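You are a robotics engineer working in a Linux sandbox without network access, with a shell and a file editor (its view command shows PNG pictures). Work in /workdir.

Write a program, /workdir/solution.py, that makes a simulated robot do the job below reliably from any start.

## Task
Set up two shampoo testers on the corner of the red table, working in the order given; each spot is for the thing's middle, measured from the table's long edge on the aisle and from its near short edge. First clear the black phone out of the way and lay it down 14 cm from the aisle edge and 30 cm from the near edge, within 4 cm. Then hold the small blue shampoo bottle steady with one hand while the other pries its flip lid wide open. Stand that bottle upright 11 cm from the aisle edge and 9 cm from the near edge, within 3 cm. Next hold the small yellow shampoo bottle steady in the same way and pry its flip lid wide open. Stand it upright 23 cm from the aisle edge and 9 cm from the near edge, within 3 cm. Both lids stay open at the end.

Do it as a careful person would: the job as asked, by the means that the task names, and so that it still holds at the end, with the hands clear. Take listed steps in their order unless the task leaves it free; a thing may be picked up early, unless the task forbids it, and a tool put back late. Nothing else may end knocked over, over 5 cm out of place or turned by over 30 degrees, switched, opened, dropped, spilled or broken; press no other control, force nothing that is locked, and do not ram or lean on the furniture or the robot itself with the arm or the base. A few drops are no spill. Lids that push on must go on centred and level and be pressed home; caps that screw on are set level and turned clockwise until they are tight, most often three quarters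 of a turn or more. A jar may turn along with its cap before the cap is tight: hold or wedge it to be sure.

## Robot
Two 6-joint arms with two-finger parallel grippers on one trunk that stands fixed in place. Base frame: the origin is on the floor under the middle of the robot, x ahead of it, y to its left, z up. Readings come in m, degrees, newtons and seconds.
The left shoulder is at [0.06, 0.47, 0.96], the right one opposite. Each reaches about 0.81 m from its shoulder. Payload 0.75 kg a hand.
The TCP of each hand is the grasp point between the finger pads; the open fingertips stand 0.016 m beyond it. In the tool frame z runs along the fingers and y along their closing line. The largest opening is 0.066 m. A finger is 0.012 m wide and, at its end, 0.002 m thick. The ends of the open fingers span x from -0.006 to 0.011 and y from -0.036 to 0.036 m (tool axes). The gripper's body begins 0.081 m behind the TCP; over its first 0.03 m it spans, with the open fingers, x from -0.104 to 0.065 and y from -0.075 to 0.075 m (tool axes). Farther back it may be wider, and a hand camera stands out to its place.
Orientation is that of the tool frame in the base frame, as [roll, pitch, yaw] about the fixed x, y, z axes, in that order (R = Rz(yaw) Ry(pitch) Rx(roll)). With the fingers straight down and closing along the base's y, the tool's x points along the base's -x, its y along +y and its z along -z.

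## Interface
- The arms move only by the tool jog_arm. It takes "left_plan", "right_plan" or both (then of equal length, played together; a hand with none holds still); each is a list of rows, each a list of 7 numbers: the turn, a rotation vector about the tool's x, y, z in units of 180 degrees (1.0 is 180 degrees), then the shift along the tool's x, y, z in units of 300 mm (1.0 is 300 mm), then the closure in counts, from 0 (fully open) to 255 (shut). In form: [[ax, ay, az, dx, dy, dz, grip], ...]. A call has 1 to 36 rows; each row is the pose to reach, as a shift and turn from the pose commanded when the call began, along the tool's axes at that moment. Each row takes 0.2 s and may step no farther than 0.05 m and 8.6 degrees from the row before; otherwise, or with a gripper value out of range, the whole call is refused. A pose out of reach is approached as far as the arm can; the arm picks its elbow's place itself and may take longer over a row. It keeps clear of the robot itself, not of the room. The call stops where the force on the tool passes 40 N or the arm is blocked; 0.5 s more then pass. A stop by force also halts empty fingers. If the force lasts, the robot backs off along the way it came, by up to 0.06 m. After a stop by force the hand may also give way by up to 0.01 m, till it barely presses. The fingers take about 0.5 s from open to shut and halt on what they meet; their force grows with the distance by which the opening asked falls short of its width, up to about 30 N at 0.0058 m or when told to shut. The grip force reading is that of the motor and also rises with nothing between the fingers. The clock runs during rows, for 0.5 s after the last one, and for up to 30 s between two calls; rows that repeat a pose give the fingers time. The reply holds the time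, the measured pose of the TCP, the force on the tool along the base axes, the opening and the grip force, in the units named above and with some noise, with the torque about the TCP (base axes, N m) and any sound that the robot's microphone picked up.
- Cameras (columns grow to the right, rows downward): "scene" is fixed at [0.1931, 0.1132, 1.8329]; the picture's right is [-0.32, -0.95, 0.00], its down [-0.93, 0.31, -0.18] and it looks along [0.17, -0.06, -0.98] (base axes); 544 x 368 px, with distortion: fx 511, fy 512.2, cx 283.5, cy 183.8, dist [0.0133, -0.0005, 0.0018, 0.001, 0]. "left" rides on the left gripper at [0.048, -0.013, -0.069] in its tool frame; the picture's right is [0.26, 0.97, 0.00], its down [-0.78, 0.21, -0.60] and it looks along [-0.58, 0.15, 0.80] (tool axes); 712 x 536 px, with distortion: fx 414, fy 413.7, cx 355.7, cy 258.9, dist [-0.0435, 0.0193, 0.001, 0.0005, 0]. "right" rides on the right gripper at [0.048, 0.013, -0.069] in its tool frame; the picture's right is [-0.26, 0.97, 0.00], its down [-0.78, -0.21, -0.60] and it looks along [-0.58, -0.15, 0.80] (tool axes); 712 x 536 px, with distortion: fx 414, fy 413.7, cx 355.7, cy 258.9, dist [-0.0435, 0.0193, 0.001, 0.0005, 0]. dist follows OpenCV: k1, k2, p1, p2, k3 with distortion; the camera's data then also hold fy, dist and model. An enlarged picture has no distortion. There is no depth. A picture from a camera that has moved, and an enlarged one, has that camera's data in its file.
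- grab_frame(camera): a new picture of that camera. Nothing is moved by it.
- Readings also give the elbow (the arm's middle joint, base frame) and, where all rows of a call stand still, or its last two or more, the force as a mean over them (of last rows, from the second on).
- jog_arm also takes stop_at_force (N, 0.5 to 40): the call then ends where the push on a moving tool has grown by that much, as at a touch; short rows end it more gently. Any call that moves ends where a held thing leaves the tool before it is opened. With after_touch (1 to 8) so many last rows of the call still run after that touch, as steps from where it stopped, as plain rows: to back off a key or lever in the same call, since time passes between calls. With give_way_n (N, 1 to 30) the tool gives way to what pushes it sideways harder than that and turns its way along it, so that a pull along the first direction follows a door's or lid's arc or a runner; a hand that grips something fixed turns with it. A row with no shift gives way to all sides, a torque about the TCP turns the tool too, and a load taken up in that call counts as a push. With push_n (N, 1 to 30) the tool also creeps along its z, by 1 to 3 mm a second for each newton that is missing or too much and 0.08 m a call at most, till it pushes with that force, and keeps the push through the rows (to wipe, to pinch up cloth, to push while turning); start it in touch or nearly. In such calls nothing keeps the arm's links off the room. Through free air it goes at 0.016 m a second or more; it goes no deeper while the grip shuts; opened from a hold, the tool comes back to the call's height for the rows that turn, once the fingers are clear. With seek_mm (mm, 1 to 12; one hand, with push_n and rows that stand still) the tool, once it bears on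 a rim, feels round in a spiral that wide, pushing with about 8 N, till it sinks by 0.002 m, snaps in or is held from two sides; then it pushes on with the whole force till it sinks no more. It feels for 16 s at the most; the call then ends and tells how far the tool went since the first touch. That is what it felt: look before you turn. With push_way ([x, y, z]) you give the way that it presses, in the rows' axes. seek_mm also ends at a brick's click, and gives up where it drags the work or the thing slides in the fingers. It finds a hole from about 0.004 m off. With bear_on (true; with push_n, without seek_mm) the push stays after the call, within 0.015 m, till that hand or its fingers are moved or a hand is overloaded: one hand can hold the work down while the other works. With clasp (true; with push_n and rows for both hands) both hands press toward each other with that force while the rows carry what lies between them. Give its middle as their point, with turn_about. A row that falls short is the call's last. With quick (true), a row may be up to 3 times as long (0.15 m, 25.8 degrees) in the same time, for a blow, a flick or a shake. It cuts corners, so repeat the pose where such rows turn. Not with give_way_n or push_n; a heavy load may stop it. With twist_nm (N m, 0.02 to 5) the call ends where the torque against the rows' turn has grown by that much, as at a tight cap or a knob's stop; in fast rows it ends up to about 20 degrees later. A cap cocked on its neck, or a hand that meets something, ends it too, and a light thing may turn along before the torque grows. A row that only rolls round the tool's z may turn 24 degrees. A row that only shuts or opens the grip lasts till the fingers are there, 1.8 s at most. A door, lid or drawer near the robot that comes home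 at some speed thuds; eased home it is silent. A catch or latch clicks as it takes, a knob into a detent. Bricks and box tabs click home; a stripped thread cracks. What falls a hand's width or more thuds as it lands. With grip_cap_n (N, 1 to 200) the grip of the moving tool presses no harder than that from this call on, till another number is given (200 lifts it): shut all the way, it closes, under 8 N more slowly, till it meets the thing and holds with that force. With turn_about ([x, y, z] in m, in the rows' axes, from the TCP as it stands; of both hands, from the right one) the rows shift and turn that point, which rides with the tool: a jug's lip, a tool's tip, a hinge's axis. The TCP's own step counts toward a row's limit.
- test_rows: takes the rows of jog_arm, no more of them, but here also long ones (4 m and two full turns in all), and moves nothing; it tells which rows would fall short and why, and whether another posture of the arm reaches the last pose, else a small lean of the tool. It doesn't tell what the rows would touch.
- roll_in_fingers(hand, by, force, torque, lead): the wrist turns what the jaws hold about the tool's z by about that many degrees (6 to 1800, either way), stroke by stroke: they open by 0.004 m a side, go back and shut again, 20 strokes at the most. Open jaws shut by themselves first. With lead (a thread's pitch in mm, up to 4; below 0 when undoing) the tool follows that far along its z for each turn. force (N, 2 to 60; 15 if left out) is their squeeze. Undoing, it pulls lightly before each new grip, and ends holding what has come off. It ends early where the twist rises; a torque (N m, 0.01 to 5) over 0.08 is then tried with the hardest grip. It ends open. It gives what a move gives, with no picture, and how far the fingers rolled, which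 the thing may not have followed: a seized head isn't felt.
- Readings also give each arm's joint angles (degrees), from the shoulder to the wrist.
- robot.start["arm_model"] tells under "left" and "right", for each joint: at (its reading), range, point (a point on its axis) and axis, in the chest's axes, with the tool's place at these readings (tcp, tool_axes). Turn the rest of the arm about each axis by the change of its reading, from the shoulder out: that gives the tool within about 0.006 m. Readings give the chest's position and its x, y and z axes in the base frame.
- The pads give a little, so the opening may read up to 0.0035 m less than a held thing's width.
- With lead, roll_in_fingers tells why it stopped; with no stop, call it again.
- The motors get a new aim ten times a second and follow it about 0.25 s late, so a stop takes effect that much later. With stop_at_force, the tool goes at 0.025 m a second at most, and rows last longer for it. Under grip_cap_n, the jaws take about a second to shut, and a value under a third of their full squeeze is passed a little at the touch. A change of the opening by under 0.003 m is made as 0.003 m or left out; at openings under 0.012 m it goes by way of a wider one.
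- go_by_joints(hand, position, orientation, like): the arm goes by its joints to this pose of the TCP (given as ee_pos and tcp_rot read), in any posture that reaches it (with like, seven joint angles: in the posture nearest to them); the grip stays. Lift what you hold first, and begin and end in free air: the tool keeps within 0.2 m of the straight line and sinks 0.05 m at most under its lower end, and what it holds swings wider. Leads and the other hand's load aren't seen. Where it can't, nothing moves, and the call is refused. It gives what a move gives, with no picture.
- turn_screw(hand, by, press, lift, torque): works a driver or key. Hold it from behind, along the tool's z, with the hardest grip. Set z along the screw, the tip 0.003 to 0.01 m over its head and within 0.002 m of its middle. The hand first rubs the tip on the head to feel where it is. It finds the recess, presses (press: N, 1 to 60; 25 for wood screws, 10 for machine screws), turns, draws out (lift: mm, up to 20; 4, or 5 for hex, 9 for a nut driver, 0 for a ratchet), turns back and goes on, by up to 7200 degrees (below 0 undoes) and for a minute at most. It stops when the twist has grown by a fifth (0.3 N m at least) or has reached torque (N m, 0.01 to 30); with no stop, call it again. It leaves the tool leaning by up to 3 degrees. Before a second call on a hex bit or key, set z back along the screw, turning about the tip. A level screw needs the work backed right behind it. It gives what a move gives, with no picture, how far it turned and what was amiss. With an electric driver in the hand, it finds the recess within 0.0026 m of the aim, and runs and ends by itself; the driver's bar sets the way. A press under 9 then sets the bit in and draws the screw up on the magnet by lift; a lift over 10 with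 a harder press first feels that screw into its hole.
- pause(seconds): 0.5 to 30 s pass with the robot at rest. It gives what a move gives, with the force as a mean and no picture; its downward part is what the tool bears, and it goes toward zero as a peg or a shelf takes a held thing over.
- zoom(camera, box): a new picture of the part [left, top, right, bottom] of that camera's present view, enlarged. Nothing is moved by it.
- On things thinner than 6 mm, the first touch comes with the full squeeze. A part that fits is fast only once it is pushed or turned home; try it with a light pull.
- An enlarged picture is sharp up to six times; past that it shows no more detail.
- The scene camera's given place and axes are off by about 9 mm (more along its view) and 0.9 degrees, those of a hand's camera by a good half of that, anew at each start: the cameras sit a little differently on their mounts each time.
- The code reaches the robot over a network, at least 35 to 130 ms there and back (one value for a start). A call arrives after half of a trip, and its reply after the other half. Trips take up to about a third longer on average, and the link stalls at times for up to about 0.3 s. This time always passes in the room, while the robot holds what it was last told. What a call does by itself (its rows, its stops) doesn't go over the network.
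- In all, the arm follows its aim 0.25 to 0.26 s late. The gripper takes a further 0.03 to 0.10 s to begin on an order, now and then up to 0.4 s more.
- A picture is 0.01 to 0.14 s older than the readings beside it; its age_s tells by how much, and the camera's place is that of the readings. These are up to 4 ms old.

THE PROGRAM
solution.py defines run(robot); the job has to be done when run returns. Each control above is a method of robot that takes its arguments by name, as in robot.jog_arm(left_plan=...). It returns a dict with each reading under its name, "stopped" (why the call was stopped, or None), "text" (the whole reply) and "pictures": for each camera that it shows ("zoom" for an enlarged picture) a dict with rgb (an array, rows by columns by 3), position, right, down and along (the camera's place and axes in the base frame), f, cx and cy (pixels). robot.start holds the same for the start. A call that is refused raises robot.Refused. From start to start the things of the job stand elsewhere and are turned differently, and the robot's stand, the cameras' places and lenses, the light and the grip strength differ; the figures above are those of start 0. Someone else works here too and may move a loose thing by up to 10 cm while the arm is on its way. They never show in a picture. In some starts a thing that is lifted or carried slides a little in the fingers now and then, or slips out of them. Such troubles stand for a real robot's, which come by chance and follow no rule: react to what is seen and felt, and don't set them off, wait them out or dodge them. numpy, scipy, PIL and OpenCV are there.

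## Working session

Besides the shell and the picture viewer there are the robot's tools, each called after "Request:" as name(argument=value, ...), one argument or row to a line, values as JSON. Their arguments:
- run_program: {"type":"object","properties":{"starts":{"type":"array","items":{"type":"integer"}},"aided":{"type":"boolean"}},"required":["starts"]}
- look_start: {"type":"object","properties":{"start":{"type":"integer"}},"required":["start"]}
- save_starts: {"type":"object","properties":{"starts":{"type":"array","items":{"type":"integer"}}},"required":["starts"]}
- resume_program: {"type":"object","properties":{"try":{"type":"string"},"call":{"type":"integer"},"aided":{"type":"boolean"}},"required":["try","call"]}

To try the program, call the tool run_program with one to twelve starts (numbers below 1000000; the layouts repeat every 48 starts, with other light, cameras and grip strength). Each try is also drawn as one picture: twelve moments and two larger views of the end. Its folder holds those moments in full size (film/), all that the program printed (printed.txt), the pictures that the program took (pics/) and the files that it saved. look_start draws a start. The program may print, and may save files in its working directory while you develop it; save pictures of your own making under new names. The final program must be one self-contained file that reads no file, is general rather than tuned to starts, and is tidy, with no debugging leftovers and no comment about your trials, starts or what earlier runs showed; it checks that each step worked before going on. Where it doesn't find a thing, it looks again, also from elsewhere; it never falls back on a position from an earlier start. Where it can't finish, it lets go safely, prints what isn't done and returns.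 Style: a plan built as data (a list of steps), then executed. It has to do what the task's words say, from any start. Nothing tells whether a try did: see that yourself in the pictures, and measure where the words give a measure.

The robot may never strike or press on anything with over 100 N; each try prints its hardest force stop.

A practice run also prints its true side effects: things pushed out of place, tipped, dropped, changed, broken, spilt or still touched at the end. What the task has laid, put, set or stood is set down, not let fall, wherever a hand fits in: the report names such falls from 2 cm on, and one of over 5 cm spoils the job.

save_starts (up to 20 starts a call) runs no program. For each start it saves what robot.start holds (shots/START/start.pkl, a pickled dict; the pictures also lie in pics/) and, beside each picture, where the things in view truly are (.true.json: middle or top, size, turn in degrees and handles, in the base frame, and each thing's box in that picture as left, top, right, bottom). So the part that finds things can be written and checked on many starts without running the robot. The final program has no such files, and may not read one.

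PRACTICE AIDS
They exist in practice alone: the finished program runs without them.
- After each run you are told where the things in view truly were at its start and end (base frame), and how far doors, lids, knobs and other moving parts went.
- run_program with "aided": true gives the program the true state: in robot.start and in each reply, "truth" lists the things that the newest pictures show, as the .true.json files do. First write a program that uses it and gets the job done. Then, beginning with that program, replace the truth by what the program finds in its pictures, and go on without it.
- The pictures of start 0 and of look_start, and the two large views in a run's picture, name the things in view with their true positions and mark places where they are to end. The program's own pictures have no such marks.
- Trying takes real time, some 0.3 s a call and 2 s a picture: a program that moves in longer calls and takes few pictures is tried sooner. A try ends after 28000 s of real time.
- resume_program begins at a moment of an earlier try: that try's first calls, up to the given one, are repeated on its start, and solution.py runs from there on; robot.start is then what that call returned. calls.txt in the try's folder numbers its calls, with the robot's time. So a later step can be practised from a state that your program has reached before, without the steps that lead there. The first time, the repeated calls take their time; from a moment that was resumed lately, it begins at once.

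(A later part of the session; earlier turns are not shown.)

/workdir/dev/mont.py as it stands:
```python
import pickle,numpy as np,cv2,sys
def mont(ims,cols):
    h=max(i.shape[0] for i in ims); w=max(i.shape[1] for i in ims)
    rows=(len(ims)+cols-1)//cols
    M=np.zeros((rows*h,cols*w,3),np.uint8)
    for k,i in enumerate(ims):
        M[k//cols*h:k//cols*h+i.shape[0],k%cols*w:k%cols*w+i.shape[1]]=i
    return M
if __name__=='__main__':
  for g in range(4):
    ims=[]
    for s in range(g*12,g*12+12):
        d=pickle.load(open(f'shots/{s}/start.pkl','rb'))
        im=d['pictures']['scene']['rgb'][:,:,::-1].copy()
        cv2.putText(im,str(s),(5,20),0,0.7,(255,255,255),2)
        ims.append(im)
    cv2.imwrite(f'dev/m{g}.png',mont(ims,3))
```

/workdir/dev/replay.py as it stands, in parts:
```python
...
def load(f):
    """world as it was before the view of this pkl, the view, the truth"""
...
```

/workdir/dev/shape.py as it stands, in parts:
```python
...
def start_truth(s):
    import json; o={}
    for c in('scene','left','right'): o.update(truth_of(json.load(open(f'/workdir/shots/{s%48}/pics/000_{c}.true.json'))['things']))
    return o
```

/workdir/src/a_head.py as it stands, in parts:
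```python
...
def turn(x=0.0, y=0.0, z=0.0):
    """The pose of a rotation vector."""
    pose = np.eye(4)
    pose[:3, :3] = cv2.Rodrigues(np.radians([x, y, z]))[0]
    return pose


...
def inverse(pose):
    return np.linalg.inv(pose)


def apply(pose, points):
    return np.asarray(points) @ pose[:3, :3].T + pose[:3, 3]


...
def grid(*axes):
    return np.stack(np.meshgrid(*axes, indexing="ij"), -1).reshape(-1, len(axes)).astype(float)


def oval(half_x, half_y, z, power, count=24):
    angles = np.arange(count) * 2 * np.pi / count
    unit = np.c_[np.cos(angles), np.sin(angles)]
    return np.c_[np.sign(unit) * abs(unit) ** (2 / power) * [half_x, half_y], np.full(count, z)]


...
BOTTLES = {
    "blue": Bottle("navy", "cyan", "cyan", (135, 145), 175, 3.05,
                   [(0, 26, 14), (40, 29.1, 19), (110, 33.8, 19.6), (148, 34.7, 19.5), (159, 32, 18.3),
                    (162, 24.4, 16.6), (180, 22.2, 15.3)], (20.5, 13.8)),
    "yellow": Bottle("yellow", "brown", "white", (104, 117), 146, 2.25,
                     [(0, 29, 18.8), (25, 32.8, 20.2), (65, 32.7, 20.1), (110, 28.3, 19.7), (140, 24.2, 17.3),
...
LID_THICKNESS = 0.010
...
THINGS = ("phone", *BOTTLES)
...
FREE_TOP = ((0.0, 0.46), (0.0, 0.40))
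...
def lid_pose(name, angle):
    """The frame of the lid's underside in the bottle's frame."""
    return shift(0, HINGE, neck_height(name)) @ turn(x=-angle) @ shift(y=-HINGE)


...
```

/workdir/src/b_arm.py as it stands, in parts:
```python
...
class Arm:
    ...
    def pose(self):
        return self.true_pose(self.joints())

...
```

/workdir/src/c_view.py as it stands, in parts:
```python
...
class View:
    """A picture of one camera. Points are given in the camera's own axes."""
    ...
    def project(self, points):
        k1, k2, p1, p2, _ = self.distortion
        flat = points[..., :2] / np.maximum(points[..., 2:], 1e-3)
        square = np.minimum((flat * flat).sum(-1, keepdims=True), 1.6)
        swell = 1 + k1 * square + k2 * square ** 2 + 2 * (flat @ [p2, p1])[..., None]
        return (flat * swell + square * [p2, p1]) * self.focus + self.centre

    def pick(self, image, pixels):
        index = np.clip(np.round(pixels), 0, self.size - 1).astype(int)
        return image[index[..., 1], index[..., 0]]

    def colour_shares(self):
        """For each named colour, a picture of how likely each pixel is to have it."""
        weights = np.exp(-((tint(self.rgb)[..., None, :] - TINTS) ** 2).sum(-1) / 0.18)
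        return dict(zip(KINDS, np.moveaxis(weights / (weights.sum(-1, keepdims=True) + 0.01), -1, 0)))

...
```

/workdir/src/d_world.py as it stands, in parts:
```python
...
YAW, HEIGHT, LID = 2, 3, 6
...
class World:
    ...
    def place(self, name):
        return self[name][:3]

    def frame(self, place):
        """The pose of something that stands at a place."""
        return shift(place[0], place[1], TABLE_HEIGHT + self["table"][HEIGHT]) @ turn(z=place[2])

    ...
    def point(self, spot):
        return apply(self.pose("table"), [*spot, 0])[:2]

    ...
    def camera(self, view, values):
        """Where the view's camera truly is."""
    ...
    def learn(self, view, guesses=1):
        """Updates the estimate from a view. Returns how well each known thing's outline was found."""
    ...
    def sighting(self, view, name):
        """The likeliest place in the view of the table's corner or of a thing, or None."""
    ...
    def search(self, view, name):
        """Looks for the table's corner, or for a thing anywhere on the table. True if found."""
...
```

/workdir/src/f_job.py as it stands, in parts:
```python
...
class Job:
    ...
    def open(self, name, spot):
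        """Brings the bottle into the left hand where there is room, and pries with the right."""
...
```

```bash
cd /workdir && cat dev/mm.py dev/replay.py dev/test_search.py dev/scan.py; ls runs/015_start14 | head -80; grep -v '    jog' runs/015_start14/log.txt | sed -n 1,120p
```

```text
import sys,cv2
sys.path.insert(0,'/workdir/dev')
from mont import mont
cols=int(sys.argv[1]); sc=float(sys.argv[2])
ims=[]
for f in sys.argv[3:]:
    im=cv2.imread(f)
    if sc!=1: im=cv2.resize(im,None,fx=sc,fy=sc,interpolation=cv2.INTER_AREA if sc<1 else cv2.INTER_CUBIC)
    cv2.putText(im,f.split('/')[-1][:-4],(4,16),0,0.5,(255,255,255),1); ims.append(im)
cv2.imwrite('/workdir/dev/v.png',mont(ims,cols))
import sys,pickle,glob,os; sys.path.insert(0,'/workdir/dev')
exec(''.join(open(f).read() for f in sorted(glob.glob('/workdir/src/[a-f]_*.py'))))
np.set_printoptions(precision=2,suppress=True,linewidth=170)
class R: pass
_jobs={}
def load(f):
    """world as it was before the view of this pkl, the view, the truth"""
    d=pickle.load(open(f,'rb')); s=int(os.path.dirname(f).split('start')[-1])
    if s not in _jobs:
        p=f'/workdir/shots/{s}/start.pkl'
        r=R(); r.start=pickle.load(open(p if os.path.exists(p) else os.path.dirname(f)+'/start.pkl','rb')); _jobs[s]=Job(r)
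    J=_jobs[s]; W=J.world; W.link.readings.update(d['readings'])
    b=d['before']; W.values=b['values'].copy(); W.covariance=b['covariance'].copy(); W.known=list(b['known']); W.front_votes=dict(b['votes'])
    for k,a in J.arms.items(): a.closure=d['closure'][k]; a.error=W[f'{k} arm']
    return J,W,View(d['camera'],d['pic']),d['truth']
import sys,pickle,time,json; sys.path.insert(0,'/workdir/dev')
from shape import start_truth
from mont import mont
exec(''.join(open(f'/workdir/src/{n}.py').read() for n in('a_head','b_arm','c_view','d_world')))
np.set_printoptions(precision=1,suppress=True,linewidth=170)
class R: pass
for s in range(int(sys.argv[1]),int(sys.argv[2])):
    r=R(); r.start=pickle.load(open(f'shots/{s}/start.pkl','rb')); L=Link(r); A={k:Arm(L,k) for k in('left','right')}; W=World(L,A); T=start_truth(s)
    pic=dict(r.start['pictures']['scene']); z=2; pic['rgb']=cv2.resize(pic['rgb'],None,fx=z,fy=z,interpolation=cv2.INTER_CUBIC)
    for k in('f','fy'): pic[k]=pic[k]*z
    for k in('cx','cy'): pic[k]=pic[k]*z+(z-1)/2
    v=View('scene',pic); t=time.time()
    ok=[W.search(v,n) for n in('table',*THINGS)]; f=W.learn(v); out=''
    for n in THINGS:
        if n in W.known and n in T:
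            e=(inverse(W.pose('table'))@W.pose(n))[:2,3]-(T[n][:2]-T['table'][:2]); out+=f" {n[0]} {np.linalg.norm(e)*1000:4.1f} {wrap(2*(W[n][2]-W['table'][2]-T[n][2]))/2:5.1f} {f[n] or 0:.2f}"
        else: out+=f' {n[0]} ---------------'
    print(s,(W['table'][:2]-T['table'][:2])*1000,round(f.get('table') or 0,2),out,round(time.time()-t,1))
import sys,re,glob
for f in sorted(glob.glob(f'/workdir/runs/{sys.argv[1]}_start*/log.txt'),key=lambda f:int(f.split('start')[-1].split('/')[0])):
    L=open(f).read().split('\n'); out=[]; last=None
    for l in L:
        n=l.split(']')[0][1:]
        if ' look ' in l:
            bad=[]
            for m in re.finditer(r'(\w)\(([^)]*)\)e\[([^\]]*)\]',l):
                e=m[3].split(','); t=[int(float(x[1:])) for x in e[3:] if x[0]=='t']
                if max(abs(float(e[0])),abs(float(e[1])))>4 or abs(float(e[2]))>5 or (t and t[0]>2): bad.append(m[1]+'['+m[3]+']')
            key=[b[0] for b in bad]
            if bad and key!=last: out.append(n+':'+''.join(bad))
            last=key
        elif 'TROUBLE' in l and not re.search('TROUBLE in (reach_for|confirm|carry|check_table|pry) ',l): out.append(n+':!'+l.split('TROUBLE in ')[1][:48])
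        elif 'REPLY' in l: out.append(n+':'+l.split('REPLY')[1][:150])
        elif 'check_hold' in l:
            w=float(l.split('(')[1].split(',')[0])
            if not .0325<w<.0375: out.append(n+f':w{w}')
        elif 'CORRECTED' in l or 'make_room' in l or 'Traceback' in l: out.append(l[:90])
    print(f.split('start')[-1].split('/')[0],' | '.join(out))
calls.txt
film
film.png
lag.pkl
log.txt
pics
printed.txt
solution.py
start.pkl
v003_scene.jpg
v003_scene.pkl
v004_scene.jpg
v004_scene.pkl
v006_left.jpg
v006_left.pkl
v008_left.jpg
v008_left.pkl
v010_left.jpg
v010_left.pkl
v012_scene.jpg
v012_scene.pkl
v013_scene.jpg
v013_scene.pkl
v015_left.jpg
v015_left.pkl
v017_left.jpg
v017_left.pkl
v019_left.jpg
v019_left.pkl
v022_right.jpg
v022_right.pkl
v024_right.jpg
v024_right.pkl
v026_right.jpg
v026_right.pkl
v028_scene.jpg
v028_scene.pkl
v030_scene.jpg
v030_scene.pkl
v033_scene.jpg
v033_scene.pkl
v034_scene.jpg
v034_scene.pkl
v035_left.jpg
v035_left.pkl
v040_scene.jpg
v040_scene.pkl
v044_scene.jpg
v044_scene.pkl
v045_left.jpg
v045_left.pkl
v053_scene.jpg
v053_scene.pkl
v054_scene.jpg
v054_scene.pkl
v055_scene.jpg
v055_scene.pkl
v057_scene.jpg
v057_scene.pkl
v060_scene.jpg
v060_scene.pkl
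v061_scene.jpg
v061_scene.pkl
v062_right.jpg
v062_right.pkl
v067_scene.jpg
v067_scene.pkl
v071_scene.jpg
v071_scene.pkl
v072_right.jpg
v072_right.pkl
v080_scene.jpg
v080_scene.pkl
v081_scene.jpg
v081_scene.pkl
v082_scene.jpg
v082_scene.pkl
v084_scene.jpg
v084_scene.pkl
v087_scene.jpg
[0] survey  t 0.0
[2] find ['table'] t 4.0
[3]   look scene t0.80  tab 0.00 0.00
[3] find ['phone', 'blue', 'yellow'] t 4.0
[4]   look scene t0.84 p0.86 b0.75  p(236,234,87)e[2,2,1] b(91,293,-90)e[0,4,-0] tab 0.22 0.00
[6]   look left t0.81 p0.80 b0.74  p(235,234,86)e[1,2,0] b(90,292,-90)e[-1,3,-0] tab 0.27 0.00
[8]   look left t0.81 p0.63 b0.66  p(234,234,86)e[0,2,0] b(90,292,-91)e[-1,3,-1] tab 0.50 0.00
[10]   look left t0.86 p0.82 b0.66 y0.78  p(234,234,86)e[-0,2,0] b(90,292,-91)e[-1,3,-1] y(230,328,-81)e[-0,3,10] tab 0.50 0.15
[12]   look scene t0.83 p- b0.69 y0.63  p(233,233,86)e[-1,1,0] b(90,291,-91)e[-1,2,-1] y(229,328,-89)e[-1,3,1] tab 0.50 0.15
[13]   look scene t- p0.83 b0.56 y0.65  p(233,233,86)e[-1,1,0] b(90,291,-91)e[-1,2,-1] y(229,328,-89)e[-1,3,1] tab 0.50 0.30
[15]   look left t0.86 p0.83 b0.72 y0.75  p(233,233,86)e[-1,1,0] b(90,291,-91)e[-1,2,-1] y(229,327,-90)e[-1,2,1] tab 0.50 0.50
[17]   look left t0.83 p0.82 b0.67 y0.72  p(233,233,86)e[-1,1,0] b(90,291,-91)e[-1,2,-1] y(229,327,-90)e[-1,2,1] tab 0.50 0.50
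[19]   look left t0.86 p0.83 b0.63 y0.72  p(233,233,86)e[-1,1,0] b(90,291,-91)e[-1,2,-1] y(229,327,-90)e[-1,2,1] tab 0.50 0.50
[22]   look right t0.85 p0.83 b0.70 y0.51  p(233,233,86)e[-1,1,0] b(90,291,-91)e[-1,2,-1] y(229,327,-90)e[-1,2,1] tab 0.50 0.50
[24]   look right t0.86 p0.85 b0.66 y0.52  p(233,233,86)e[-1,1,0] b(90,290,-91)e[-1,1,-1] y(229,327,-90)e[-1,2,1] tab 0.50 0.50
[26]   look right t0.84 p0.85 b0.45 y0.69  p(233,233,86)e[-1,1,0] b(90,290,-91)e[-1,1,-0] y(229,327,-89)e[-1,2,1] tab 0.50 0.50
[28]   look scene t0.82 p0.86 b0.75 y0.70  p(233,233,86)e[-1,1,0] b(90,290,-91)e[-1,1,-1] y(229,327,-89)e[-1,2,1] tab 0.50 0.50
[28] slide phone t 40.5
[28] make_room phone t 40.5
[28] carry yellow left az-89 p40 o54 (23,33,-89)>(16,33,-90) c2.9 t 40.5
[28] reach_for yellow left az-89 p40 o54 (23,33,-89)>(16,33,-90) c2.9 t 40.5
[30]   look scene t0.83 p0.86 b0.75 y0.71  p(233,232,87)e[-1,0,1] b(89,290,-90)e[-2,1,-0] y(229,327,-89)e[-1,2,1] tab 0.50 0.50
[33]   look scene t0.82 p0.86 b0.74 y0.70  p(233,232,87)e[-1,0,1] b(89,290,-90)e[-2,1,-0] y(229,327,-90)e[-1,2,0] tab 0.50 0.50
[34]   look scene t- p0.82 b0.52 y0.66  p(233,232,86)e[-1,0,0] b(89,290,-91)e[-2,1,-1] y(229,327,-90)e[-1,2,0] tab 0.50 0.50
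[35]   look left t0.85 p0.82 b0.77 y0.64  p(233,232,86)e[-1,0,0] b(90,290,-91)e[-1,1,-1] y(229,326,-90)e[-1,1,0] tab 0.50 0.50
[40]   look scene t0.82 p0.86 b0.75 y0.67  p(233,232,86)e[-1,0,0] b(90,290,-90)e[-1,1,-0] y(229,326,-90)e[-1,1,0] tab 0.50 0.50
[41] check_hold (0.0351, 32.8) t 74.8
[43] check_hold (0.0351, 32.5) t 79.3
[45]   look scene t0.82 p0.86 b0.65 y0.66  p(233,232,86)e[-1,0,0] b(90,290,-91)e[-1,1,-1] y(160,329,-88)e[-1,2,2,t1] tab 0.50 0.50
[45]   look left t0.85 p0.70 b0.59 y0.36  p(233,232,86)e[-1,0,0] b(90,290,-90)e[-1,1,-0] y(160,329,-88)e[-1,2,2,t1] tab 0.50 0.50
[45]   hang [ 1.2 -1.1 -0. ] [-0.8 -0.2  2. ]  h 9 true (10, 1)
[46] survey  t 81.8
[53]   look scene t0.81 p0.86 b0.74 y0.68  p(233,232,86)e[-1,0,0] b(90,290,-90)e[-1,1,-0] y(159,328,-90)e[-1,1,0] tab 0.50 0.50
[54]   look scene t0.83 p- b0.67 y0.65  p(233,232,86)e[-1,0,0] b(90,290,-91)e[-1,1,-1] y(159,328,-90)e[-1,1,0] tab 0.50 0.50
[55]   look scene t0.84 p0.86 b0.65 y0.65  p(233,232,86)e[-1,0,0] b(90,290,-91)e[-1,1,-1] y(159,328,-90)e[-1,1,0] tab 0.50 0.50
[55] slide phone t 92.1
[55] make_room phone t 92.1
[55] carry blue right az89 p15 o54 (9,29,-91)>(6,23,-90) c1.1 t 92.1
[55] reach_for blue right az89 p15 o54 (9,29,-91)>(6,23,-90) c1.1 t 92.1
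[57]   look scene t0.81 p0.86 b0.73 y0.69  p(233,232,86)e[-1,0,0] b(89,290,-91)e[-2,1,-1] y(159,328,-90)e[-1,1,0] tab 0.50 0.50
[60]   look scene t0.79 p0.86 b0.73 y0.68  p(233,232,86)e[-1,0,0] b(89,290,-91)e[-2,1,-1] y(159,328,-90)e[-1,1,0] tab 0.50 0.50
[61]   look scene t0.84 p- b0.67 y0.66  p(233,232,86)e[-1,0,0] b(90,290,-91)e[-1,1,-1] y(159,328,-90)e[-1,1,0] tab 0.50 0.50
[62]   look right t- p- b0.66 y0.48  p(233,232,86)e[-1,-0,0] b(89,290,-91)e[-2,1,-1] y(159,328,-90)e[-1,1,0] tab 0.50 0.50
[67]   look scene t0.78 p0.86 b0.74 y0.69  p(233,232,86)e[-1,-0,0] b(89,290,-91)e[-2,1,-1] y(159,328,-90)e[-1,1,0] tab 0.50 0.50
[68] check_hold (0.037, 32.4) t 119.8
[70] check_hold (0.037, 33.2) t 124.3
[72]   look scene t0.82 p- b0.70 y0.79  p(233,232,86)e[-1,0,0] b(59,229,-90)e[-2,1,-1,t1] y(159,328,-90)e[-1,1,0] tab 0.50 0.50
[72]   look right t- p- b0.54 y0.39  p(233,232,86)e[-1,-0,0] b(59,229,-91)e[-2,1,-2,t1] y(159,328,-90)e[-1,1,0] tab 0.50 0.50
[72]   hang [-1.6 -0.5 -0.5] [-0.6  0.4 -0.8]  h 7 true (7, 1)
[73] survey  t 126.8
[80]   look scene t0.80 p0.86 b0.76 y0.71  p(233,232,86)e[-1,0,0] b(61,231,-89)e[-2,1,0] y(159,328,-90)e[-1,1,0] tab 0.50 0.50
[81]   look scene t0.84 p- b0.68 y0.79  p(233,232,86)e[-1,-0,0] b(62,231,-90)e[-1,1,-1] y(159,328,-90)e[-1,1,0] tab 0.50 0.50
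[82]   look scene t0.85 p0.87 b0.69 y0.68  p(233,232,86)e[-1,0,0] b(62,231,-90)e[-1,1,-1] y(159,328,-90)e[-1,1,0] tab 0.50 0.50
[82] slide phone t 139.2
[82] make_room phone t 139.2
[82] carry yellow left az-90 p70 o66 (16,33,-90)>(6,33,-45) c0.8 t 139.2
[82] reach_for yellow left az-90 p70 o66 (16,33,-90)>(6,33,-45) c0.8 t 139.2
[84]   look scene t0.79 p0.86 b0.75 y0.70  p(233,232,87)e[-1,0,1] b(61,231,-90)e[-2,1,-1] y(159,328,-90)e[-1,1,0] tab 0.50 0.50
[87]   look scene t0.81 p0.86 b0.74 y0.73  p(233,232,87)e[-1,0,1] b(61,231,-89)e[-2,1,-0] y(159,328,-90)e[-1,1,0] tab 0.50 0.50
[88]   look scene t0.85 p0.86 b0.70 y0.70  p(233,232,87)e[-1,0,1] b(61,231,-90)e[-2,1,-1] y(159,328,-90)e[-1,1,0] tab 0.50 0.50
[89]   look left t0.81 p0.82 b0.46 y0.57  p(233,233,87)e[-1,1,1] b(61,231,-89)e[-2,1,-0] y(159,328,-90)e[-1,1,1] tab 0.50 0.50
[92]   look scene t0.82 p0.86 b0.75 y0.66  p(233,233,87)e[-1,1,1] b(61,231,-89)e[-2,1,-0] y(159,328,-90)e[-1,1,1] tab 0.50 0.50
[93] check_hold (0.0355, 33.1) t 158.0
[95] check_hold (0.0355, 33.1) t 163.2
[97]   look scene t- p- b0.72 y0.55  p(233,232,87)e[-1,0,1] b(61,231,-89)e[-2,1,-0] y(61,331,-45)e[-2,2,0,t1] tab 0.50 0.50
[97]   look left t0.84 p- b0.26 y0.38  p(233,232,87)e[-1,0,1] b(61,231,-89)e[-2,1,-0] y(61,331,-45)e[-2,2,0,t1] tab 0.50 0.50
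[97]   hang [-0.  -1.2 -0. ] [-0.7 -0.2 -0.2]  h 11 true (11, 1)
[98] survey  t 165.8
[104]   look scene t0.80 p0.86 b0.74 y0.57  p(233,232,87)e[-1,0,1] b(61,231,-89)e[-2,1,-0] y(60,328,-45)e[-2,1,0] tab 0.50 0.50
[104] find ['yellow'] t 174.6
[105]   look scene t0.75 p0.86 b0.75  p(233,232,87)e[-1,0,1] b(61,231,-89)e[-2,1,-0] tab 0.50 0.50
[107]   look left t0.85 p0.82 b0.66 y0.70  p(233,232,87)e[-1,0,1] b(61,231,-89)e[-2,1,-0] y(60,327,-41)e[-2,0,4] tab 0.50 0.03
[109]   look scene t0.83 p- b0.68 y0.52  p(233,232,87)e[-1,0,1] b(61,231,-90)e[-2,1,-1] y(61,328,-44)e[-1,1,1] tab 0.50 0.03
[110]   look scene t0.82 p- b0.72 y0.49  p(233,232,87)e[-1,0,1] b(61,231,-90)e[-2,1,-1] y(61,328,-45)e[-1,1,0] tab 0.50 0.03
[110] slide phone t 180.6
[110] reach_for phone left az-60 p56 o46 (23,23,87)>(30,14,112) c1.7 t 180.6
[112]   look scene t0.82 p0.86 b0.76 y-  p(233,232,87)e[-1,0,1] b(61,231,-90)e[-2,1,-1] y(61,328,-45)e[-1,1,0] tab 0.50 0.03
[115]   look scene t0.82 p0.86 b0.75 y0.61  p(233,232,87)e[-1,0,1] b(61,231,-90)e[-2,1,-1] y(61,328,-45)e[-1,1,0] tab 0.50 0.03
[116]   look scene t- p0.84 b- y-  p(233,233,87)e[-1,1,1] b(61,231,-90)e[-2,1,-1] y(61,328,-45)e[-1,1,0] tab 0.50 0.03
[117]   look left t0.86 p0.78 b- y-  p(233,233,86)e[-1,1,0] b(61,231,-90)e[-2,1,-1] y(61,328,-45)e[-1,1,0] tab 0.50 0.03
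[121]   look scene t0.82 p0.86 b0.73 y0.63  p(233,233,86)e[-1,1,0] b(61,231,-90)e[-2,1,-0] y(61,328,-45)e[-1,1,0] tab 0.50 0.03
[123] survey  t 202.0
[128]   look scene t0.80 p0.85 b0.74 y0.57  p(298,144,95)e[-1,1,1] b(61,231,-89)e[-2,1,-0] y(60,328,-45)e[-2,1,0] tab 0.50 0.03
[128] find ['yellow'] t 210.0
[129]   look scene t0.75 p0.85 b0.73  p(298,144,95)e[-1,1,1] b(61,231,-89)e[-2,1,-0] tab 0.50 0.03
[131]   look left t0.85 p0.85 b0.67 y0.62  p(298,144,94)e[-1,1,0] b(61,231,-90)e[-2,1,-1] y(60,327,-34)e[-2,-0,11] tab 0.50 0.03
[133]   look scene t0.83 p- b0.68 y0.51  p(298,144,94)e[-1,1,0] b(62,231,-90)e[-1,1,-1] y(60,328,-42)e[-2,1,3] tab 0.50 0.03
[134]   look scene t0.83 p- b0.72 y0.50  p(298,144,94)e[-1,1,0] b(62,231,-90)e[-1,1,-1] y(60,328,-43)e[-2,1,2] tab 0.50 0.03
[134] open blue t 216.1
[134] carry blue right az90 p25 o66 (6,23,-90)>(6,19,-45) c2.5 t 216.1
[134] reach_for blue right az90 p25 o66 (6,23,-90)>(6,19,-45) c2.5 t 216.1
[136]   look scene t0.78 p0.85 b0.74 y0.59  p(298,144,94)e[-1,1,0] b(61,231,-90)e[-2,1,-1] y(60,328,-43)e[-2,1,1] tab 0.50 0.03
[139]   look scene t0.78 p0.85 b0.73 y0.60  p(298,144,94)e[-1,1,0] b(61,231,-90)e[-2,1,-1] y(60,328,-44)e[-2,1,1] tab 0.50 0.03
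[140]   look scene t0.83 p- b0.68 y0.51  p(298,144,94)e[-1,1,0] b(62,231,-90)e[-1,1,-1] y(60,328,-44)e[-2,1,1] tab 0.50 0.03
[141]   look right t- p- b0.71 y0.13  p(298,144,94)e[-1,1,0] b(62,231,-90)e[-1,1,-1] y(60,328,-44)e[-2,1,1] tab 0.50 0.03
[145]   look scene t0.77 p0.85 b0.80 y0.58  p(298,144,94)e[-1,1,0] b(62,231,-90)e[-1,1,-1] y(60,328,-44)e[-2,1,1] tab 0.50 0.03
[146] check_hold (0.0372, 32.7) t 235.5
[148] check_hold (0.0362, 32.9) t 240.4
[150]   look scene t0.82 p- b0.82 y0.53  p(298,144,94)e[-1,1,0] b(59,190,-47)e[5,-3,-0,t1] y(60,328,-45)e[-2,1,0] tab 0.50 0.03
[150]   look right t- p- b0.33 y0.49  p(298,144,94)e[-1,1,0] b(59,190,-47)e[5,-3,-0,t1] y(61,328,-46)e[-1,1,-1] tab 0.50 0.19
[150]   hang [-1.8  1.7  0.2] [-0.3 -0.  -2. ]  h 16 true (0, 1)
[151] survey  t 243.2
[158]   look scene t0.79 p0.85 b0.71 y0.59  p(298,144,94)e[-1,1,0] b(54,196,-46)e[-1,-1,1] y(61,328,-46)e[-1,1,-1] tab 0.50 0.19
[158] find ['yellow'] t 255.3
[159]   look scene t0.74 p0.85 b0.71 y0.43  p(298,144,94)e[-1,1,0] b(54,197,-47)e[-1,-0,0] y(455,403,120)e[393,76,165] tab 0.50 0.05
[160]   look scene t0.67 p- b0.68 y-  p(297,144,94)e[-2,1,0] b(54,197,-48)e[-1,-0,-1] y(455,403,120)e[393,76,165] tab 0.50 0.05
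[161]   look scene t- p- b- y0.16  p(297,144,94)e[-2,1,0] b(54,197,-48)e[-1,-0,-1] y(455,403,120)e[393,76,165] tab 0.50 0.05
[161] open blue t 255.3
[161] carry blue leftF az-48 p15 o66 (5,20,-48)>(10,19,-75) c0.6 t 255.3
[161] reach_for blue leftF az-48 p15 o66 (5,20,-48)>(10,19,-75) c0.6 t 255.3
[163]   look scene t0.74 p0.85 b0.71 y0.42  p(297,144,94)e[-2,1,0] b(54,197,-48)e[-1,-0,-1] y(455,403,120)e[393,76,165] tab 0.50 0.05
[166]   look scene t0.74 p0.85 b0.70 y0.40  p(297,144,94)e[-2,1,0] b(54,197,-48)e[-1,-0,-1] y(455,403,120)e[393,76,165] tab 0.50 0.05
[167]   look scene t0.68 p- b0.69 y-  p(297,144,94)e[-2,1,0] b(54,197,-48)e[-1,-0,-1] y(455,403,120)e[393,76,165] tab 0.50 0.05
[168]   look left t- p0.83 b0.65 y-  p(298,144,94)e[-1,1,0] b(54,197,-49)e[-1,-0,-2] y(455,403,120)e[393,76,165] tab 0.50 0.05
[173]   look scene t0.75 p0.84 b0.66 y0.42  p(298,144,94)e[-1,1,0] b(54,197,-49)e[-1,-0,-2] y(455,403,120)e[393,77,162,t1] tab 0.50 0.05
[174] check_hold (0.0362, 33.0) t 278.1
[176] check_hold (0.0354, 33.0) t 282.9
[178]   look scene t0.85 p- b0.70 y-  p(298,144,94)e[-1,1,0] b(105,182,-75)e[2,-2,-1] y(455,403,120)e[362,24,153,t74] tab 0.50 0.05
[178]   look left t- p- b0.56 y-  p(297,144,94)e[-2,1,0] b(102,184,-76)e[-1,-0,-2] y(455,403,120)e[362,24,153,t74] tab 0.50 0.05
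[178]   hang [  3.6   1.7 -10.5] [ 0.  -0.5 -0.7]  h 13 true (0, 0)
```

```bash
cd /workdir && python3 dev/mm.py 2 1.3 runs/015_start14/v004_scene.jpg runs/015_start14/v158_scene.jpg runs/015_start14/v159_scene.jpg runs/015_start14/v161_scene.jpg
```

```text
(no output)
```

View /workdir/dev/v.png

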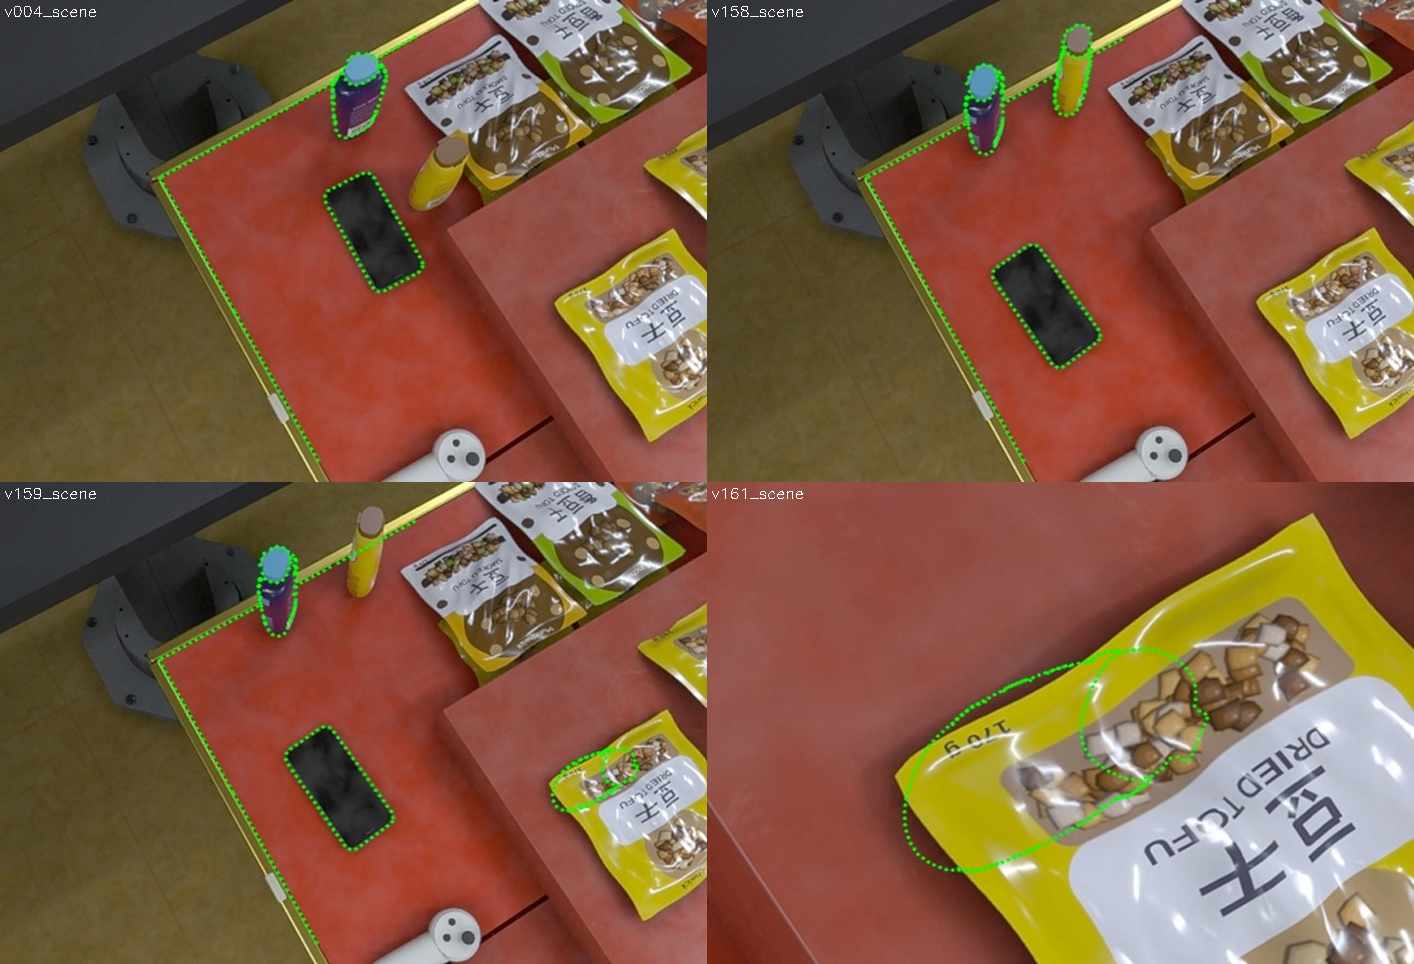

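```bash
cd /workdir && cat > dev/t_sight.py <<'EOF'
"""sighting() on saved views against the tracked places (those checked against truth)"""
from replay import *
import time
def cases():
    if os.path.exists('/tmp/sight_cases.pkl'): return pickle.load(open('/tmp/sight_cases.pkl','rb'))
    out=[]; seen=set()
    for f in sorted(glob.glob('/workdir/runs/01[3-9]_start*/v*.pkl')):
        d=pickle.load(open(f,'rb')); s=int(os.path.dirname(f).split('start')[-1]); T=d['truth']
        if 'table' not in T or 'table' not in d['before']['known']: continue
        if d['camera']=='scene' and d['pic']['f']>1300: continue
        if any(d['closure'].values()): continue
        if d['camera']!='scene' and d['readings'][d['camera']+'_ee_pos'][2]<.99: continue
        if d['camera']=='scene' and min(d['readings'][k+'_ee_pos'][2] for k in('left','right'))<1.0: continue
        if d['camera']=='scene' and (d['readings']['left_ee_pos'][1]<.5 or d['readings']['right_ee_pos'][1]>-.4): continue
        c=np.array(T['table']['top'][:2])-[.29,.17]
        for n in THINGS:
            if n not in T or T[n]['tilt']>3: continue
            p=np.array(T[n]['centre'][:2])-c; lid=T.get(n+' lid',{}).get('now',0)
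            key=(s,n,d['camera'],tuple((p*50).round()),lid>50, tuple(np.round(d['pic']['position'],1)))
            if key in seen: continue
            seen.add(key); out.append((f,n,p,lid))
    pickle.dump(out,open('/tmp/sight_cases.pkl','wb')); return out
if __name__=='__main__':
    C=cases(); part=int(sys.argv[1]); names=sys.argv[2].split(','); cams=sys.argv[3].split(','); tot=Counter(); t=time.time()
    for f,n,p,lid in C[part::2]:
        if n not in names or f.split('_')[-1][:-4] not in cams: continue
        J,W,v,T=load(f)
        if n in BOTTLES: W.values[W.index[n][LID]]=150*(lid>50)
        if not v.camera=='scene' and 'phone' not in W.known: continue
        s=W.sighting(v,n); tot['all']+=1
        e=None if s is None else np.linalg.norm((inverse(W.pose('table'))@W.frame(s.place))[:2,3]-p)
        if e is None or e>.012: tot['miss' if e is None else 'FALSE']+=1; print(f[14:],n,(p*1000).round(),lid,s and (round(s.score,2),round(s.share,2),((s.place[:2]-W['table'][:2])*1000).round()),flush=True)
    print(tot,round(time.time()-t))
EOF
cd dev && export OMP_NUM_THREADS=1 && python3 -c "
from t_sight import *
C=cases(); print(len(C), Counter((n,f.split('_')[-1]) for f,n,p,l in C))" && (python3 t_sight.py 0 yellow,blue,phone scene > /tmp/s0 & python3 t_sight.py 1 yellow,blue,phone scene > /tmp/s1; wait; cat /tmp/s0 /tmp/s1)
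```

```text
427 Counter({('blue', 'scene.pkl'): 52, ('yellow', 'scene.pkl'): 52, ('blue', 'left.pkl'): 50, ('phone', 'left.pkl'): 49, ('phone', 'right.pkl'): 48, ('blue', 'right.pkl'): 48, ('yellow', 'left.pkl'): 47, ('yellow', 'right.pkl'): 44, ('phone', 'scene.pkl'): 37})
014_start18/v003_scene.pkl yellow [230. 309.] -0.0 None
015_start14/v104_scene.pkl yellow [ 62. 327.] -0.0 None
Counter({'all': 73, 'miss': 2}) 49
Counter({'all': 68}) 41
```

```bash
cd /workdir/dev && cat > t_pat.py <<'EOF'
from t_sight import *
from shape import start_truth
def views(names):
    for f,n,p,lid in cases():
        if n in names:
            J,W,v,T=load(f)
            if v.camera!='scene' and 'phone' not in W.known: continue
            W.values[W.index[n][LID]]=150*(lid>50); yield f[14:],W,v,n,p
    for s in range(48):
        r=R(); r.start=pickle.load(open(f'/workdir/shots/{s}/start.pkl','rb')); J=Job(r); W=J.world; T=start_truth(s)
        pic=dict(r.start['pictures']['scene']); z=2; pic['rgb']=cv2.resize(pic['rgb'],None,fx=z,fy=z,interpolation=cv2.INTER_CUBIC)
        for k in('f','fy'): pic[k]=pic[k]*z
        for k in('cx','cy'): pic[k]=pic[k]*z+(z-1)/2
        v=View('scene',pic)
        if not W.search(v,'table'): continue
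        W.learn(v)
        if np.linalg.norm(W['table'][:2]-T['table'][:2])>.05: continue
        for n in names:
            if n in T: yield f'raw{s}',W,v,n,T[n][:2]-T['table'][:2]
def terms(name,lid_angle):
    bottle, lid = BOTTLES[name], lid_pose(name, lid_angle)
    face = LID_THICKNESS * (lid_angle < 90)
    body = np.concatenate([oval(0.021, 0.011, z, 2, 6) for z in (0.03, 0.07, 0.11)])
    halo = np.concatenate([oval(0.043, 0.030, z, 2, 8) for z in (0.0, 0.05, 0.10)])
    return [(bottle.lid, apply(lid, np.r_[oval(0.015, 0.009, face, 2, 10), [[0, 0, face]]])),
            (bottle.lid, apply(lid, oval(0.028, 0.022, face, 2, 14))),
            (bottle.body, body), ("red", body), (bottle.body, halo), ("red", oval(0.043,0.030,0,2,12)),
            (bottle.body, apply(lid, np.r_[oval(0.015, 0.009, face, 2, 10), [[0, 0, face]]]))], np.arange(0, 360 if lid_angle else 180, 30)
if __name__=='__main__':
    name=sys.argv[1]; out=[]
    for f,W,view,n,p in views([name]):
        pattern,yaws=terms(n,W[n][LID])
        xs, ys = (corner + np.arange(*ends, 0.005) for corner, ends in zip(W["table"], FREE_TOP))
        shares, to_camera = view.colour_shares(), inverse(W.camera(view, W.values))
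        origins = apply(to_camera, grid(xs, ys, (W.pose("table")[2, 3],)))[:, None]
        S=np.array([[view.pick(shares[kind], view.project(origins + points @ (to_camera @ turn(z=yaw))[:3, :3].T)).mean(1) for kind,points in pattern] for yaw in yaws]).astype(np.float16)
        out.append((f,S.reshape(len(yaws),-1,len(xs),len(ys)),W.point(p)-W['table'][:2]))
    pickle.dump(out,open(f'/tmp/pat_{name}.pkl','wb'))
EOF
export OMP_NUM_THREADS=1; (time python3 t_pat.py yellow) 2>&1 | tail -4 & python3 t_pat.py blue; wait
cat > t_pat2.py <<'EOF'
import pickle,numpy as np,sys
from scipy.ndimage import maximum_filter
from collections import Counter
for name in('yellow','blue'):
  D=pickle.load(open(f'/tmp/pat_{name}.pkl','rb'))
  for w in ([1,-1,.5,-.5,0,0,0],[1,-1,1,-.5,-1,0,0],[.5,-.5,1,-.5,-1,.5,0],[.7,-.5,1,-.5,-1,.5,-.5],[1,-.5,1,0,-1,.5,-.5],[1,-.5,1,-.5,-.5,.5,-.5],[1,-.7,1,-.5,-.7,.3,-.3]):
    res={'scene':[],'hand':[],'raw':[]}; 
    for f,S,p in D:
        best=np.einsum('ykij,k->yij',S.astype(np.float32),w).max(0); X,Y=np.meshgrid(np.arange(best.shape[0])*.005,np.arange(best.shape[1])*.005,indexing='ij')
        best[(Y>.37)|((X>.28)&(Y>.31))|(X<.01)|(Y<.01)]=-1
        pk=sorted(zip(*np.nonzero(best==maximum_filter(best,7))),key=lambda q:-best[q])
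        d=[np.hypot(q[0]*.005-p[0],q[1]*.005-p[1]) for q in pk]; r=next((i for i,x in enumerate(d) if x<.017),99)
        res['raw' if f.startswith('raw') else 'scene' if 'scene' in f else 'hand'].append((r,best[pk[r]] if r<99 else 0,f))
    print(name,w,' '.join(f"{k} n{len(v)} first{sum(r==0 for r,_,_ in v)} top4:{sum(r<4 for r,_,_ in v)} min{np.percentile([s for r,s,_ in v if r<4],[0,10,50]).round(2)}" for k,v in res.items()),[f for k in('scene','raw') for r,s,f in res[k] if r>3])
EOF
python3 t_pat2.py
```

```text
real	2m49.892s
user	2m44.532s
sys	0m2.783s
yellow [1, -1, 0.5, -0.5, 0, 0, 0] scene n52 first51 top4:51 min[0.64 0.74 0.96] hand n91 first10 top4:21 min[0.37 0.49 0.69] raw n47 first45 top4:46 min[0.51 0.71 0.9 ] ['015_start14/v104_scene.pkl', 'raw7']
yellow [1, -1, 1, -0.5, -1, 0, 0] scene n52 first51 top4:51 min[0.73 0.87 1.13] hand n91 first9 top4:22 min[0.41 0.47 0.72] raw n47 first45 top4:46 min[0.61 0.83 1.03] ['015_start14/v104_scene.pkl', 'raw7']
yellow [0.5, -0.5, 1, -0.5, -1, 0.5, 0] scene n52 first49 top4:49 min[0.81 0.91 1.15] hand n91 first11 top4:26 min[0.45 0.59 0.91] raw n47 first43 top4:44 min[0.64 0.9  1.1 ] ['014_start15/v003_scene.pkl', '014_start41/v221_scene.pkl', '014_start9/v133_scene.pkl', 'raw15', 'raw17', 'raw41']
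yellow [0.7, -0.5, 1, -0.5, -1, 0.5, -0.5] scene n52 first50 top4:50 min[0.87 1.07 1.31] hand n91 first10 top4:23 min[0.62 0.67 1.05] raw n47 first46 top4:47 min[0.78 1.04 1.24] ['014_start41/v184_scene.pkl', '014_start41/v221_scene.pkl']
yellow [1, -0.5, 1, 0, -1, 0.5, -0.5] scene n52 first47 top4:50 min[1.07 1.31 1.55] hand n91 first7 top4:15 min[1.01 1.03 1.25] raw n47 first45 top4:47 min[0.99 1.25 1.49] ['014_start41/v184_scene.pkl', '014_start41/v221_scene.pkl']
yellow [1, -0.5, 1, -0.5, -0.5, 0.5, -0.5] scene n52 first48 top4:49 min[1.04 1.34 1.6 ] hand n91 first10 top4:21 min[0.81 0.96 1.32] raw n47 first46 top4:47 min[0.99 1.31 1.51] ['014_start41/v184_scene.pkl', '014_start41/v221_scene.pkl', '014_start41/v266_scene.pkl']
yellow [1, -0.7, 1, -0.5, -0.7, 0.3, -0.3] scene n52 first49 top4:50 min[0.81 1.11 1.42] hand n91 first10 top4:24 min[0.57 0.78 1.02] raw n47 first46 top4:47 min[0.83 1.13 1.33] ['014_start41/v221_scene.pkl', '014_start41/v266_scene.pkl']
blue [1, -1, 0.5, -0.5, 0, 0, 0] scene n52 first52 top4:52 min[0.68 0.78 0.9 ] hand n98 first47 top4:57 min[0.01 0.21 0.77] raw n47 first46 top4:46 min[0.64 0.85 0.98] ['raw25']
blue [1, -1, 1, -0.5, -1, 0, 0] scene n52 first52 top4:52 min[0.68 0.75 0.95] hand n98 first44 top4:51 min[0.02 0.28 0.78] raw n47 first46 top4:46 min[0.62 0.89 1.09] ['raw25']
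blue [0.5, -0.5, 1, -0.5, -1, 0.5, 0] scene n52 first52 top4:52 min[0.58 0.73 0.89] hand n98 first47 top4:50 min[0.39 0.6  0.77] raw n47 first47 top4:47 min[0.52 0.8  1.03] []
blue [0.7, -0.5, 1, -0.5, -1, 0.5, -0.5] scene n52 first52 top4:52 min[0.71 0.89 1.04] hand n98 first46 top4:46 min[0.39 0.6  0.92] raw n47 first47 top4:47 min[0.63 0.96 1.18] []
blue [1, -0.5, 1, 0, -1, 0.5, -0.5] scene n52 first42 top4:52 min[0.99 1.19 1.33] hand n98 first34 top4:38 min[0.56 0.96 1.2 ] raw n47 first47 top4:47 min[0.81 1.23 1.47] []
blue [1, -0.5, 1, -0.5, -0.5, 0.5, -0.5] scene n52 first52 top4:52 min[0.93 1.19 1.31] hand n98 first46 top4:46 min[0.48 0.69 1.17] raw n47 first47 top4:47 min[0.84 1.22 1.45] []
blue [1, -0.7, 1, -0.5, -0.7, 0.3, -0.3] scene n52 first52 top4:52 min[0.84 1.02 1.15] hand n98 first45 top4:47 min[0.25 0.48 1.01] raw n47 first47 top4:47 min[0.75 1.11 1.3 ] []
```

```bash
cd /workdir && cat /tmp/r0 /tmp/r1 | python3 -c "
import sys,re
from collections import Counter
C=Counter()
for l in sys.stdin:
    m=l.split(' | '); seq=''.join(x[0]+('*' if 'PRY' in x else '') for x in m[1:]); C[seq]+=1
    cs=[float(x) for x in re.findall(r' c([\d.]+)',l)]
    if not re.match(r'^pb+\*by+\*y$',seq) and not re.match(r'^b+\*by+\*y$',seq) or max(cs)>3.5: print(l.strip())
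print(C)
"; cat dev/ed.py; sed -n 1,200p runs/015_start23/log.txt | grep -n -B12 -A6 'out of reach' | cut -c1-220 | head -60
```

```text
100 yellow [12. 23.] 4 29s | p:r p65 o46 n0 ->30,14,98 c0.8 | b:l p15 o54 n0 ->6,29,-75 c1.3 PRY -90 0.0 | y:r p40 o54 n0 ->26,23,-90 c2.0 | b:l p15 o66 n0 ->9,11,-80 c0.8 | y:l p40 o66 n0 ->14,26,-75 c0.7 | y:l p15 o66 n0 ->14,26,-75 c0.3 PRY -90 0.0 | y:l p15 o66 n0 ->9,23,-100 c0.4
110 blue [ 7. 22.] 14 19s | y:l p70 o66 n0 ->6,33,-45 c1.0 | p:l p56 o46 n1 ->30,14,-94 c1.5 | b:l p90 o66 n0 ->6,18,-45 c2.1 | b:lF p15 o66 n0 ->6,18,-45 c6.2 PRY -90 0.0 | b:lF p15 o66 n0 ->9,11,-40 c1.9 | y:lF p15 o66 n0 ->6,29,-60 c0.5 PRY -90 0.0 | y:lF p15 o66 n0 ->9,23,-90 c0.5
158 blue [15. 33.] 14 57s | b:l p25 o54 n0 ->6,28,-90 c1.3 | y:l p40 o66 n0 ->11,33,-135 c1.8 | p:l p65 o46 n0 ->30,14,-94 c2.8 | b:l p40 o66 n0 ->6,18,-45 c3.1 | b:lF p15 o66 n0 ->6,18,-45 c0.4 PRY -90 0.0 | b:lF p15 o66 n0 ->9,11,-50 c0.5 | y:l p40 o66 n0 ->6,29,-60 c0.7 | y:lF p15 o66 n0 ->6,29,-60 c0.3 PRY -90 0.0 | y:lF p15 o66 n0 ->9,23,-90 c0.5
170 yellow [29. 20.] 26 47s | y:l p70 o66 n0 ->16,28,-90 c1.2 | p:r p65 o46 n0 ->30,14,-143 c0.6 | b:l p15 o66 n0 ->6,18,-75 c0.7 PRY -90 0.0 | b:l p15 o66 n0 ->9,11,-70 c0.6 | y:l p40 o66 n0 ->14,26,-75 c0.4 | y:l p15 o66 n0 ->14,26,-75 c0.3 PRY -90 0.0 | y:l p15 o66 n0 ->9,23,-100 c0.4
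188 blue [ 8. 15.] 44 31s | b:l p15 o66 n0 ->6,33,-90 c0.9 | p:r p78 o46 n0 ->30,14,-2 c0.7 | b:l p15 o66 n0 ->10,22,-75 c0.8 PRY -90 0.0 | b:l p15 o66 n0 ->9,11,-80 c0.5 | y:l p40 o66 n0 ->14,29,-75 c0.7 | y:l p20 o66 n0 ->14,26,-75 c0.4 PRY -90 0.2 | y:l p20 o66 n0 ->9,23,-100 c0.4
111 blue [ 6. 26.] 15 25s | p:r p78 o46 n1 ->30,14,176 c0.9 | b:l p15 o66 n0 ->6,18,-75 c0.6 PRY -90 0.0 | b:l p15 o66 n0 ->8,11,-80 c3.7 | y:l p90 o66 n0 ->14,29,-75 c1.0 | y:lF p20 o66 n0 ->10,29,-60 c0.5 PRY -90 0.2 | y:lF p20 o66 n0 ->9,23,-100 c0.5
119 blue [22. 10.] 23 49s | b:r p15 o66 n1 ->6,33,-90 c1.6 | p:r p65 o46 n0 ->30,14,177 c1.0 | b:l p15 o66 n0 ->10,26,-75 c0.8 PRY -90 0.0 | b:l p15 o66 n0 ->9,11,-80 c0.6 | y:l p70 o66 n0 ->6,32,-75 c1.3 | y:l p15 o66 n0 ->10,29,-75 c0.5 PRY -90 0.0 | y:l p15 o66 n0 ->9,23,-100 c0.5
167 yellow [16. 33.] 23 49s | b:r p15 o66 n1 ->6,28,-90 c1.3 | p:r p65 o46 n0 ->30,14,177 c1.0 | b:r p15 o66 n0 ->6,18,-75 c0.7 | b:lF p20 o66 n0 ->10,18,-45 c0.6 PRY -90 0.2 | b:lF p20 o66 n0 ->9,11,-70 c0.5 | y:l p90 o66 n0 ->14,29,-75 c0.8 | y:l p20 o66 n0 ->14,26,-75 c0.4 PRY -90 0.2 | y:l p20 o66 n0 ->9,23,-100 c0.4
173 yellow [11. 24.] 29 22s | p:r p78 o46 n0 ->30,14,-26 c0.5 | b:rF p15 o66 n0 ->6,18,-30 c3.3 | b:l p15 o54 n0 ->6,18,-30 c3.8 PRY -90F 0.3 | b:l p15 o54 n0 ->9,11,-30 c1.6 | y:lF p15 o66 n0 ->10,29,-60 c0.5 PRY -90 0.0 | y:lF p15 o66 n0 ->9,23,-100 c0.5
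177 yellow [12. 25.] 33 19s | p:r p65 o46 n0 ->30,14,-70 c0.7 | b:lF p15 o66 n0 ->6,32,-60 c0.9 PRY -90 0.0 | y:l p70 o66 n0 ->26,23,-45 c1.1 | b:lF p15 o66 n0 ->9,11,-60 c0.9 | y:lF p15 o66 n0 ->14,26,-75 c0.8 PRY -90 0.0 | y:lF p15 o66 n0 ->9,23,-100 c0.4
Counter({'pb*byy*y': 53, 'pb*by*y': 15, 'pbb*byy*y': 13, 'pbb*by*y': 6, 'bpb*byy*y': 2, 'pb*ybyy*y': 1, 'ypbb*by*y': 1, 'bypbb*byy*y': 1, 'ypb*byy*y': 1, 'pb*byyy*y': 1, 'bpbb*byy*y': 1, 'pb*yby*y': 1})
def sub(f,a,b):
    f='/workdir/'+f; s=open(f).read(); assert s.count(a)==1,(f,a,s.count(a)); open(f,'w').write(s.replace(a,b))
def between(f,a,b,new):
    """replaces from a (included) up to b (excluded; None = end)"""
    f='/workdir/'+f; s=open(f).read(); assert s.count(a)==1,(f,a,s.count(a)); i=s.index(a); j=len(s) if b is None else s.index(b,i); open(f,'w').write(s[:i]+new+s[j:])
135-[121]     jog left 29 [0.3482, 0.1084, 0.8763] [8.3, -11.1, -4.0] 0.0355
136-[121] check_hold (0.0355, 33.4) t 222.8
137-[123]   look scene t- p- b- y-  p(298,147,-0)e[-1,1,-0] b(92,110,-70,L150)e[-1,1,-0,l150] y(59,326,-75)e[-2,3,-0,t1] tab 0.50 0.50
138-[123]   look left t- p- b- y0.56  p(298,147,-0)e[-1,1,-0] b(92,110,-70,L150)e[-1,1,-0,l150] y(56,329,-78)e[-5,6,-3,t1] tab 0.50 0.50
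139-[123]   hang [ 2.9 -2.9  0.4] [-0.6 -4.6 -2.9] CORRECTED h 7 true (9, 1)
140-[124]     jog left 6 [0.3518, 0.1012, 0.8691] [2.0, -3.3, 2.4] 0.0355
141-[124] survey  t 225.1
142-[125]     jog left 4 [0.3519, 0.1012, 0.8691] [0.0, 0.3, 1.5] 0.0455
143-[126]     jog left 4 [0.3522, 0.1009, 0.8688] [4.5, -8.1, 0.7] 0.0655
144-[127]     jog left 8 [0.3645, 0.0651, 0.9438] [11.0, -17.3, 1.4] 0.0655
145-[128]   REPLY jog_arm []
146-[128]     jog left 6 [0.3619, 0.0718, 0.9862] [-1.1, 5.3, -16.4] 0.0655
147:[128] TROUBLE in survey the left arm stopped: out of reach
148:[128] TROUBLE in open the left arm stopped: out of reach
149-[128] survey  t 231.6
150-[130]   look scene t0.86 p0.83 b0.75 y0.75  p(298,147,-0)e[-1,1,-0] b(92,110,-70,L150)e[-1,1,-0,l150] y(61,325,-73)e[-1,0,-1] tab 0.50 0.50
151-[131]   lid blue 150.0 150.0
152-[131]   look scene t0.66 p- b0.71 y-  p(298,147,-0)e[-1,1,-0] b(92,110,-70,L150)e[-1,1,-0,l150] y(61,325,-73)e[-1,0,-1] tab 0.50 0.50
153-[132]   look scene t0.86 p- b- y0.78  p(298,147,-0)e[-1,1,-0] b(92,110,-70,L150)e[-1,1,0,l150] y(60,326,-71)e[-2,1,0] tab 0.50 0.50
154-[132] open yellow t 234.7
```

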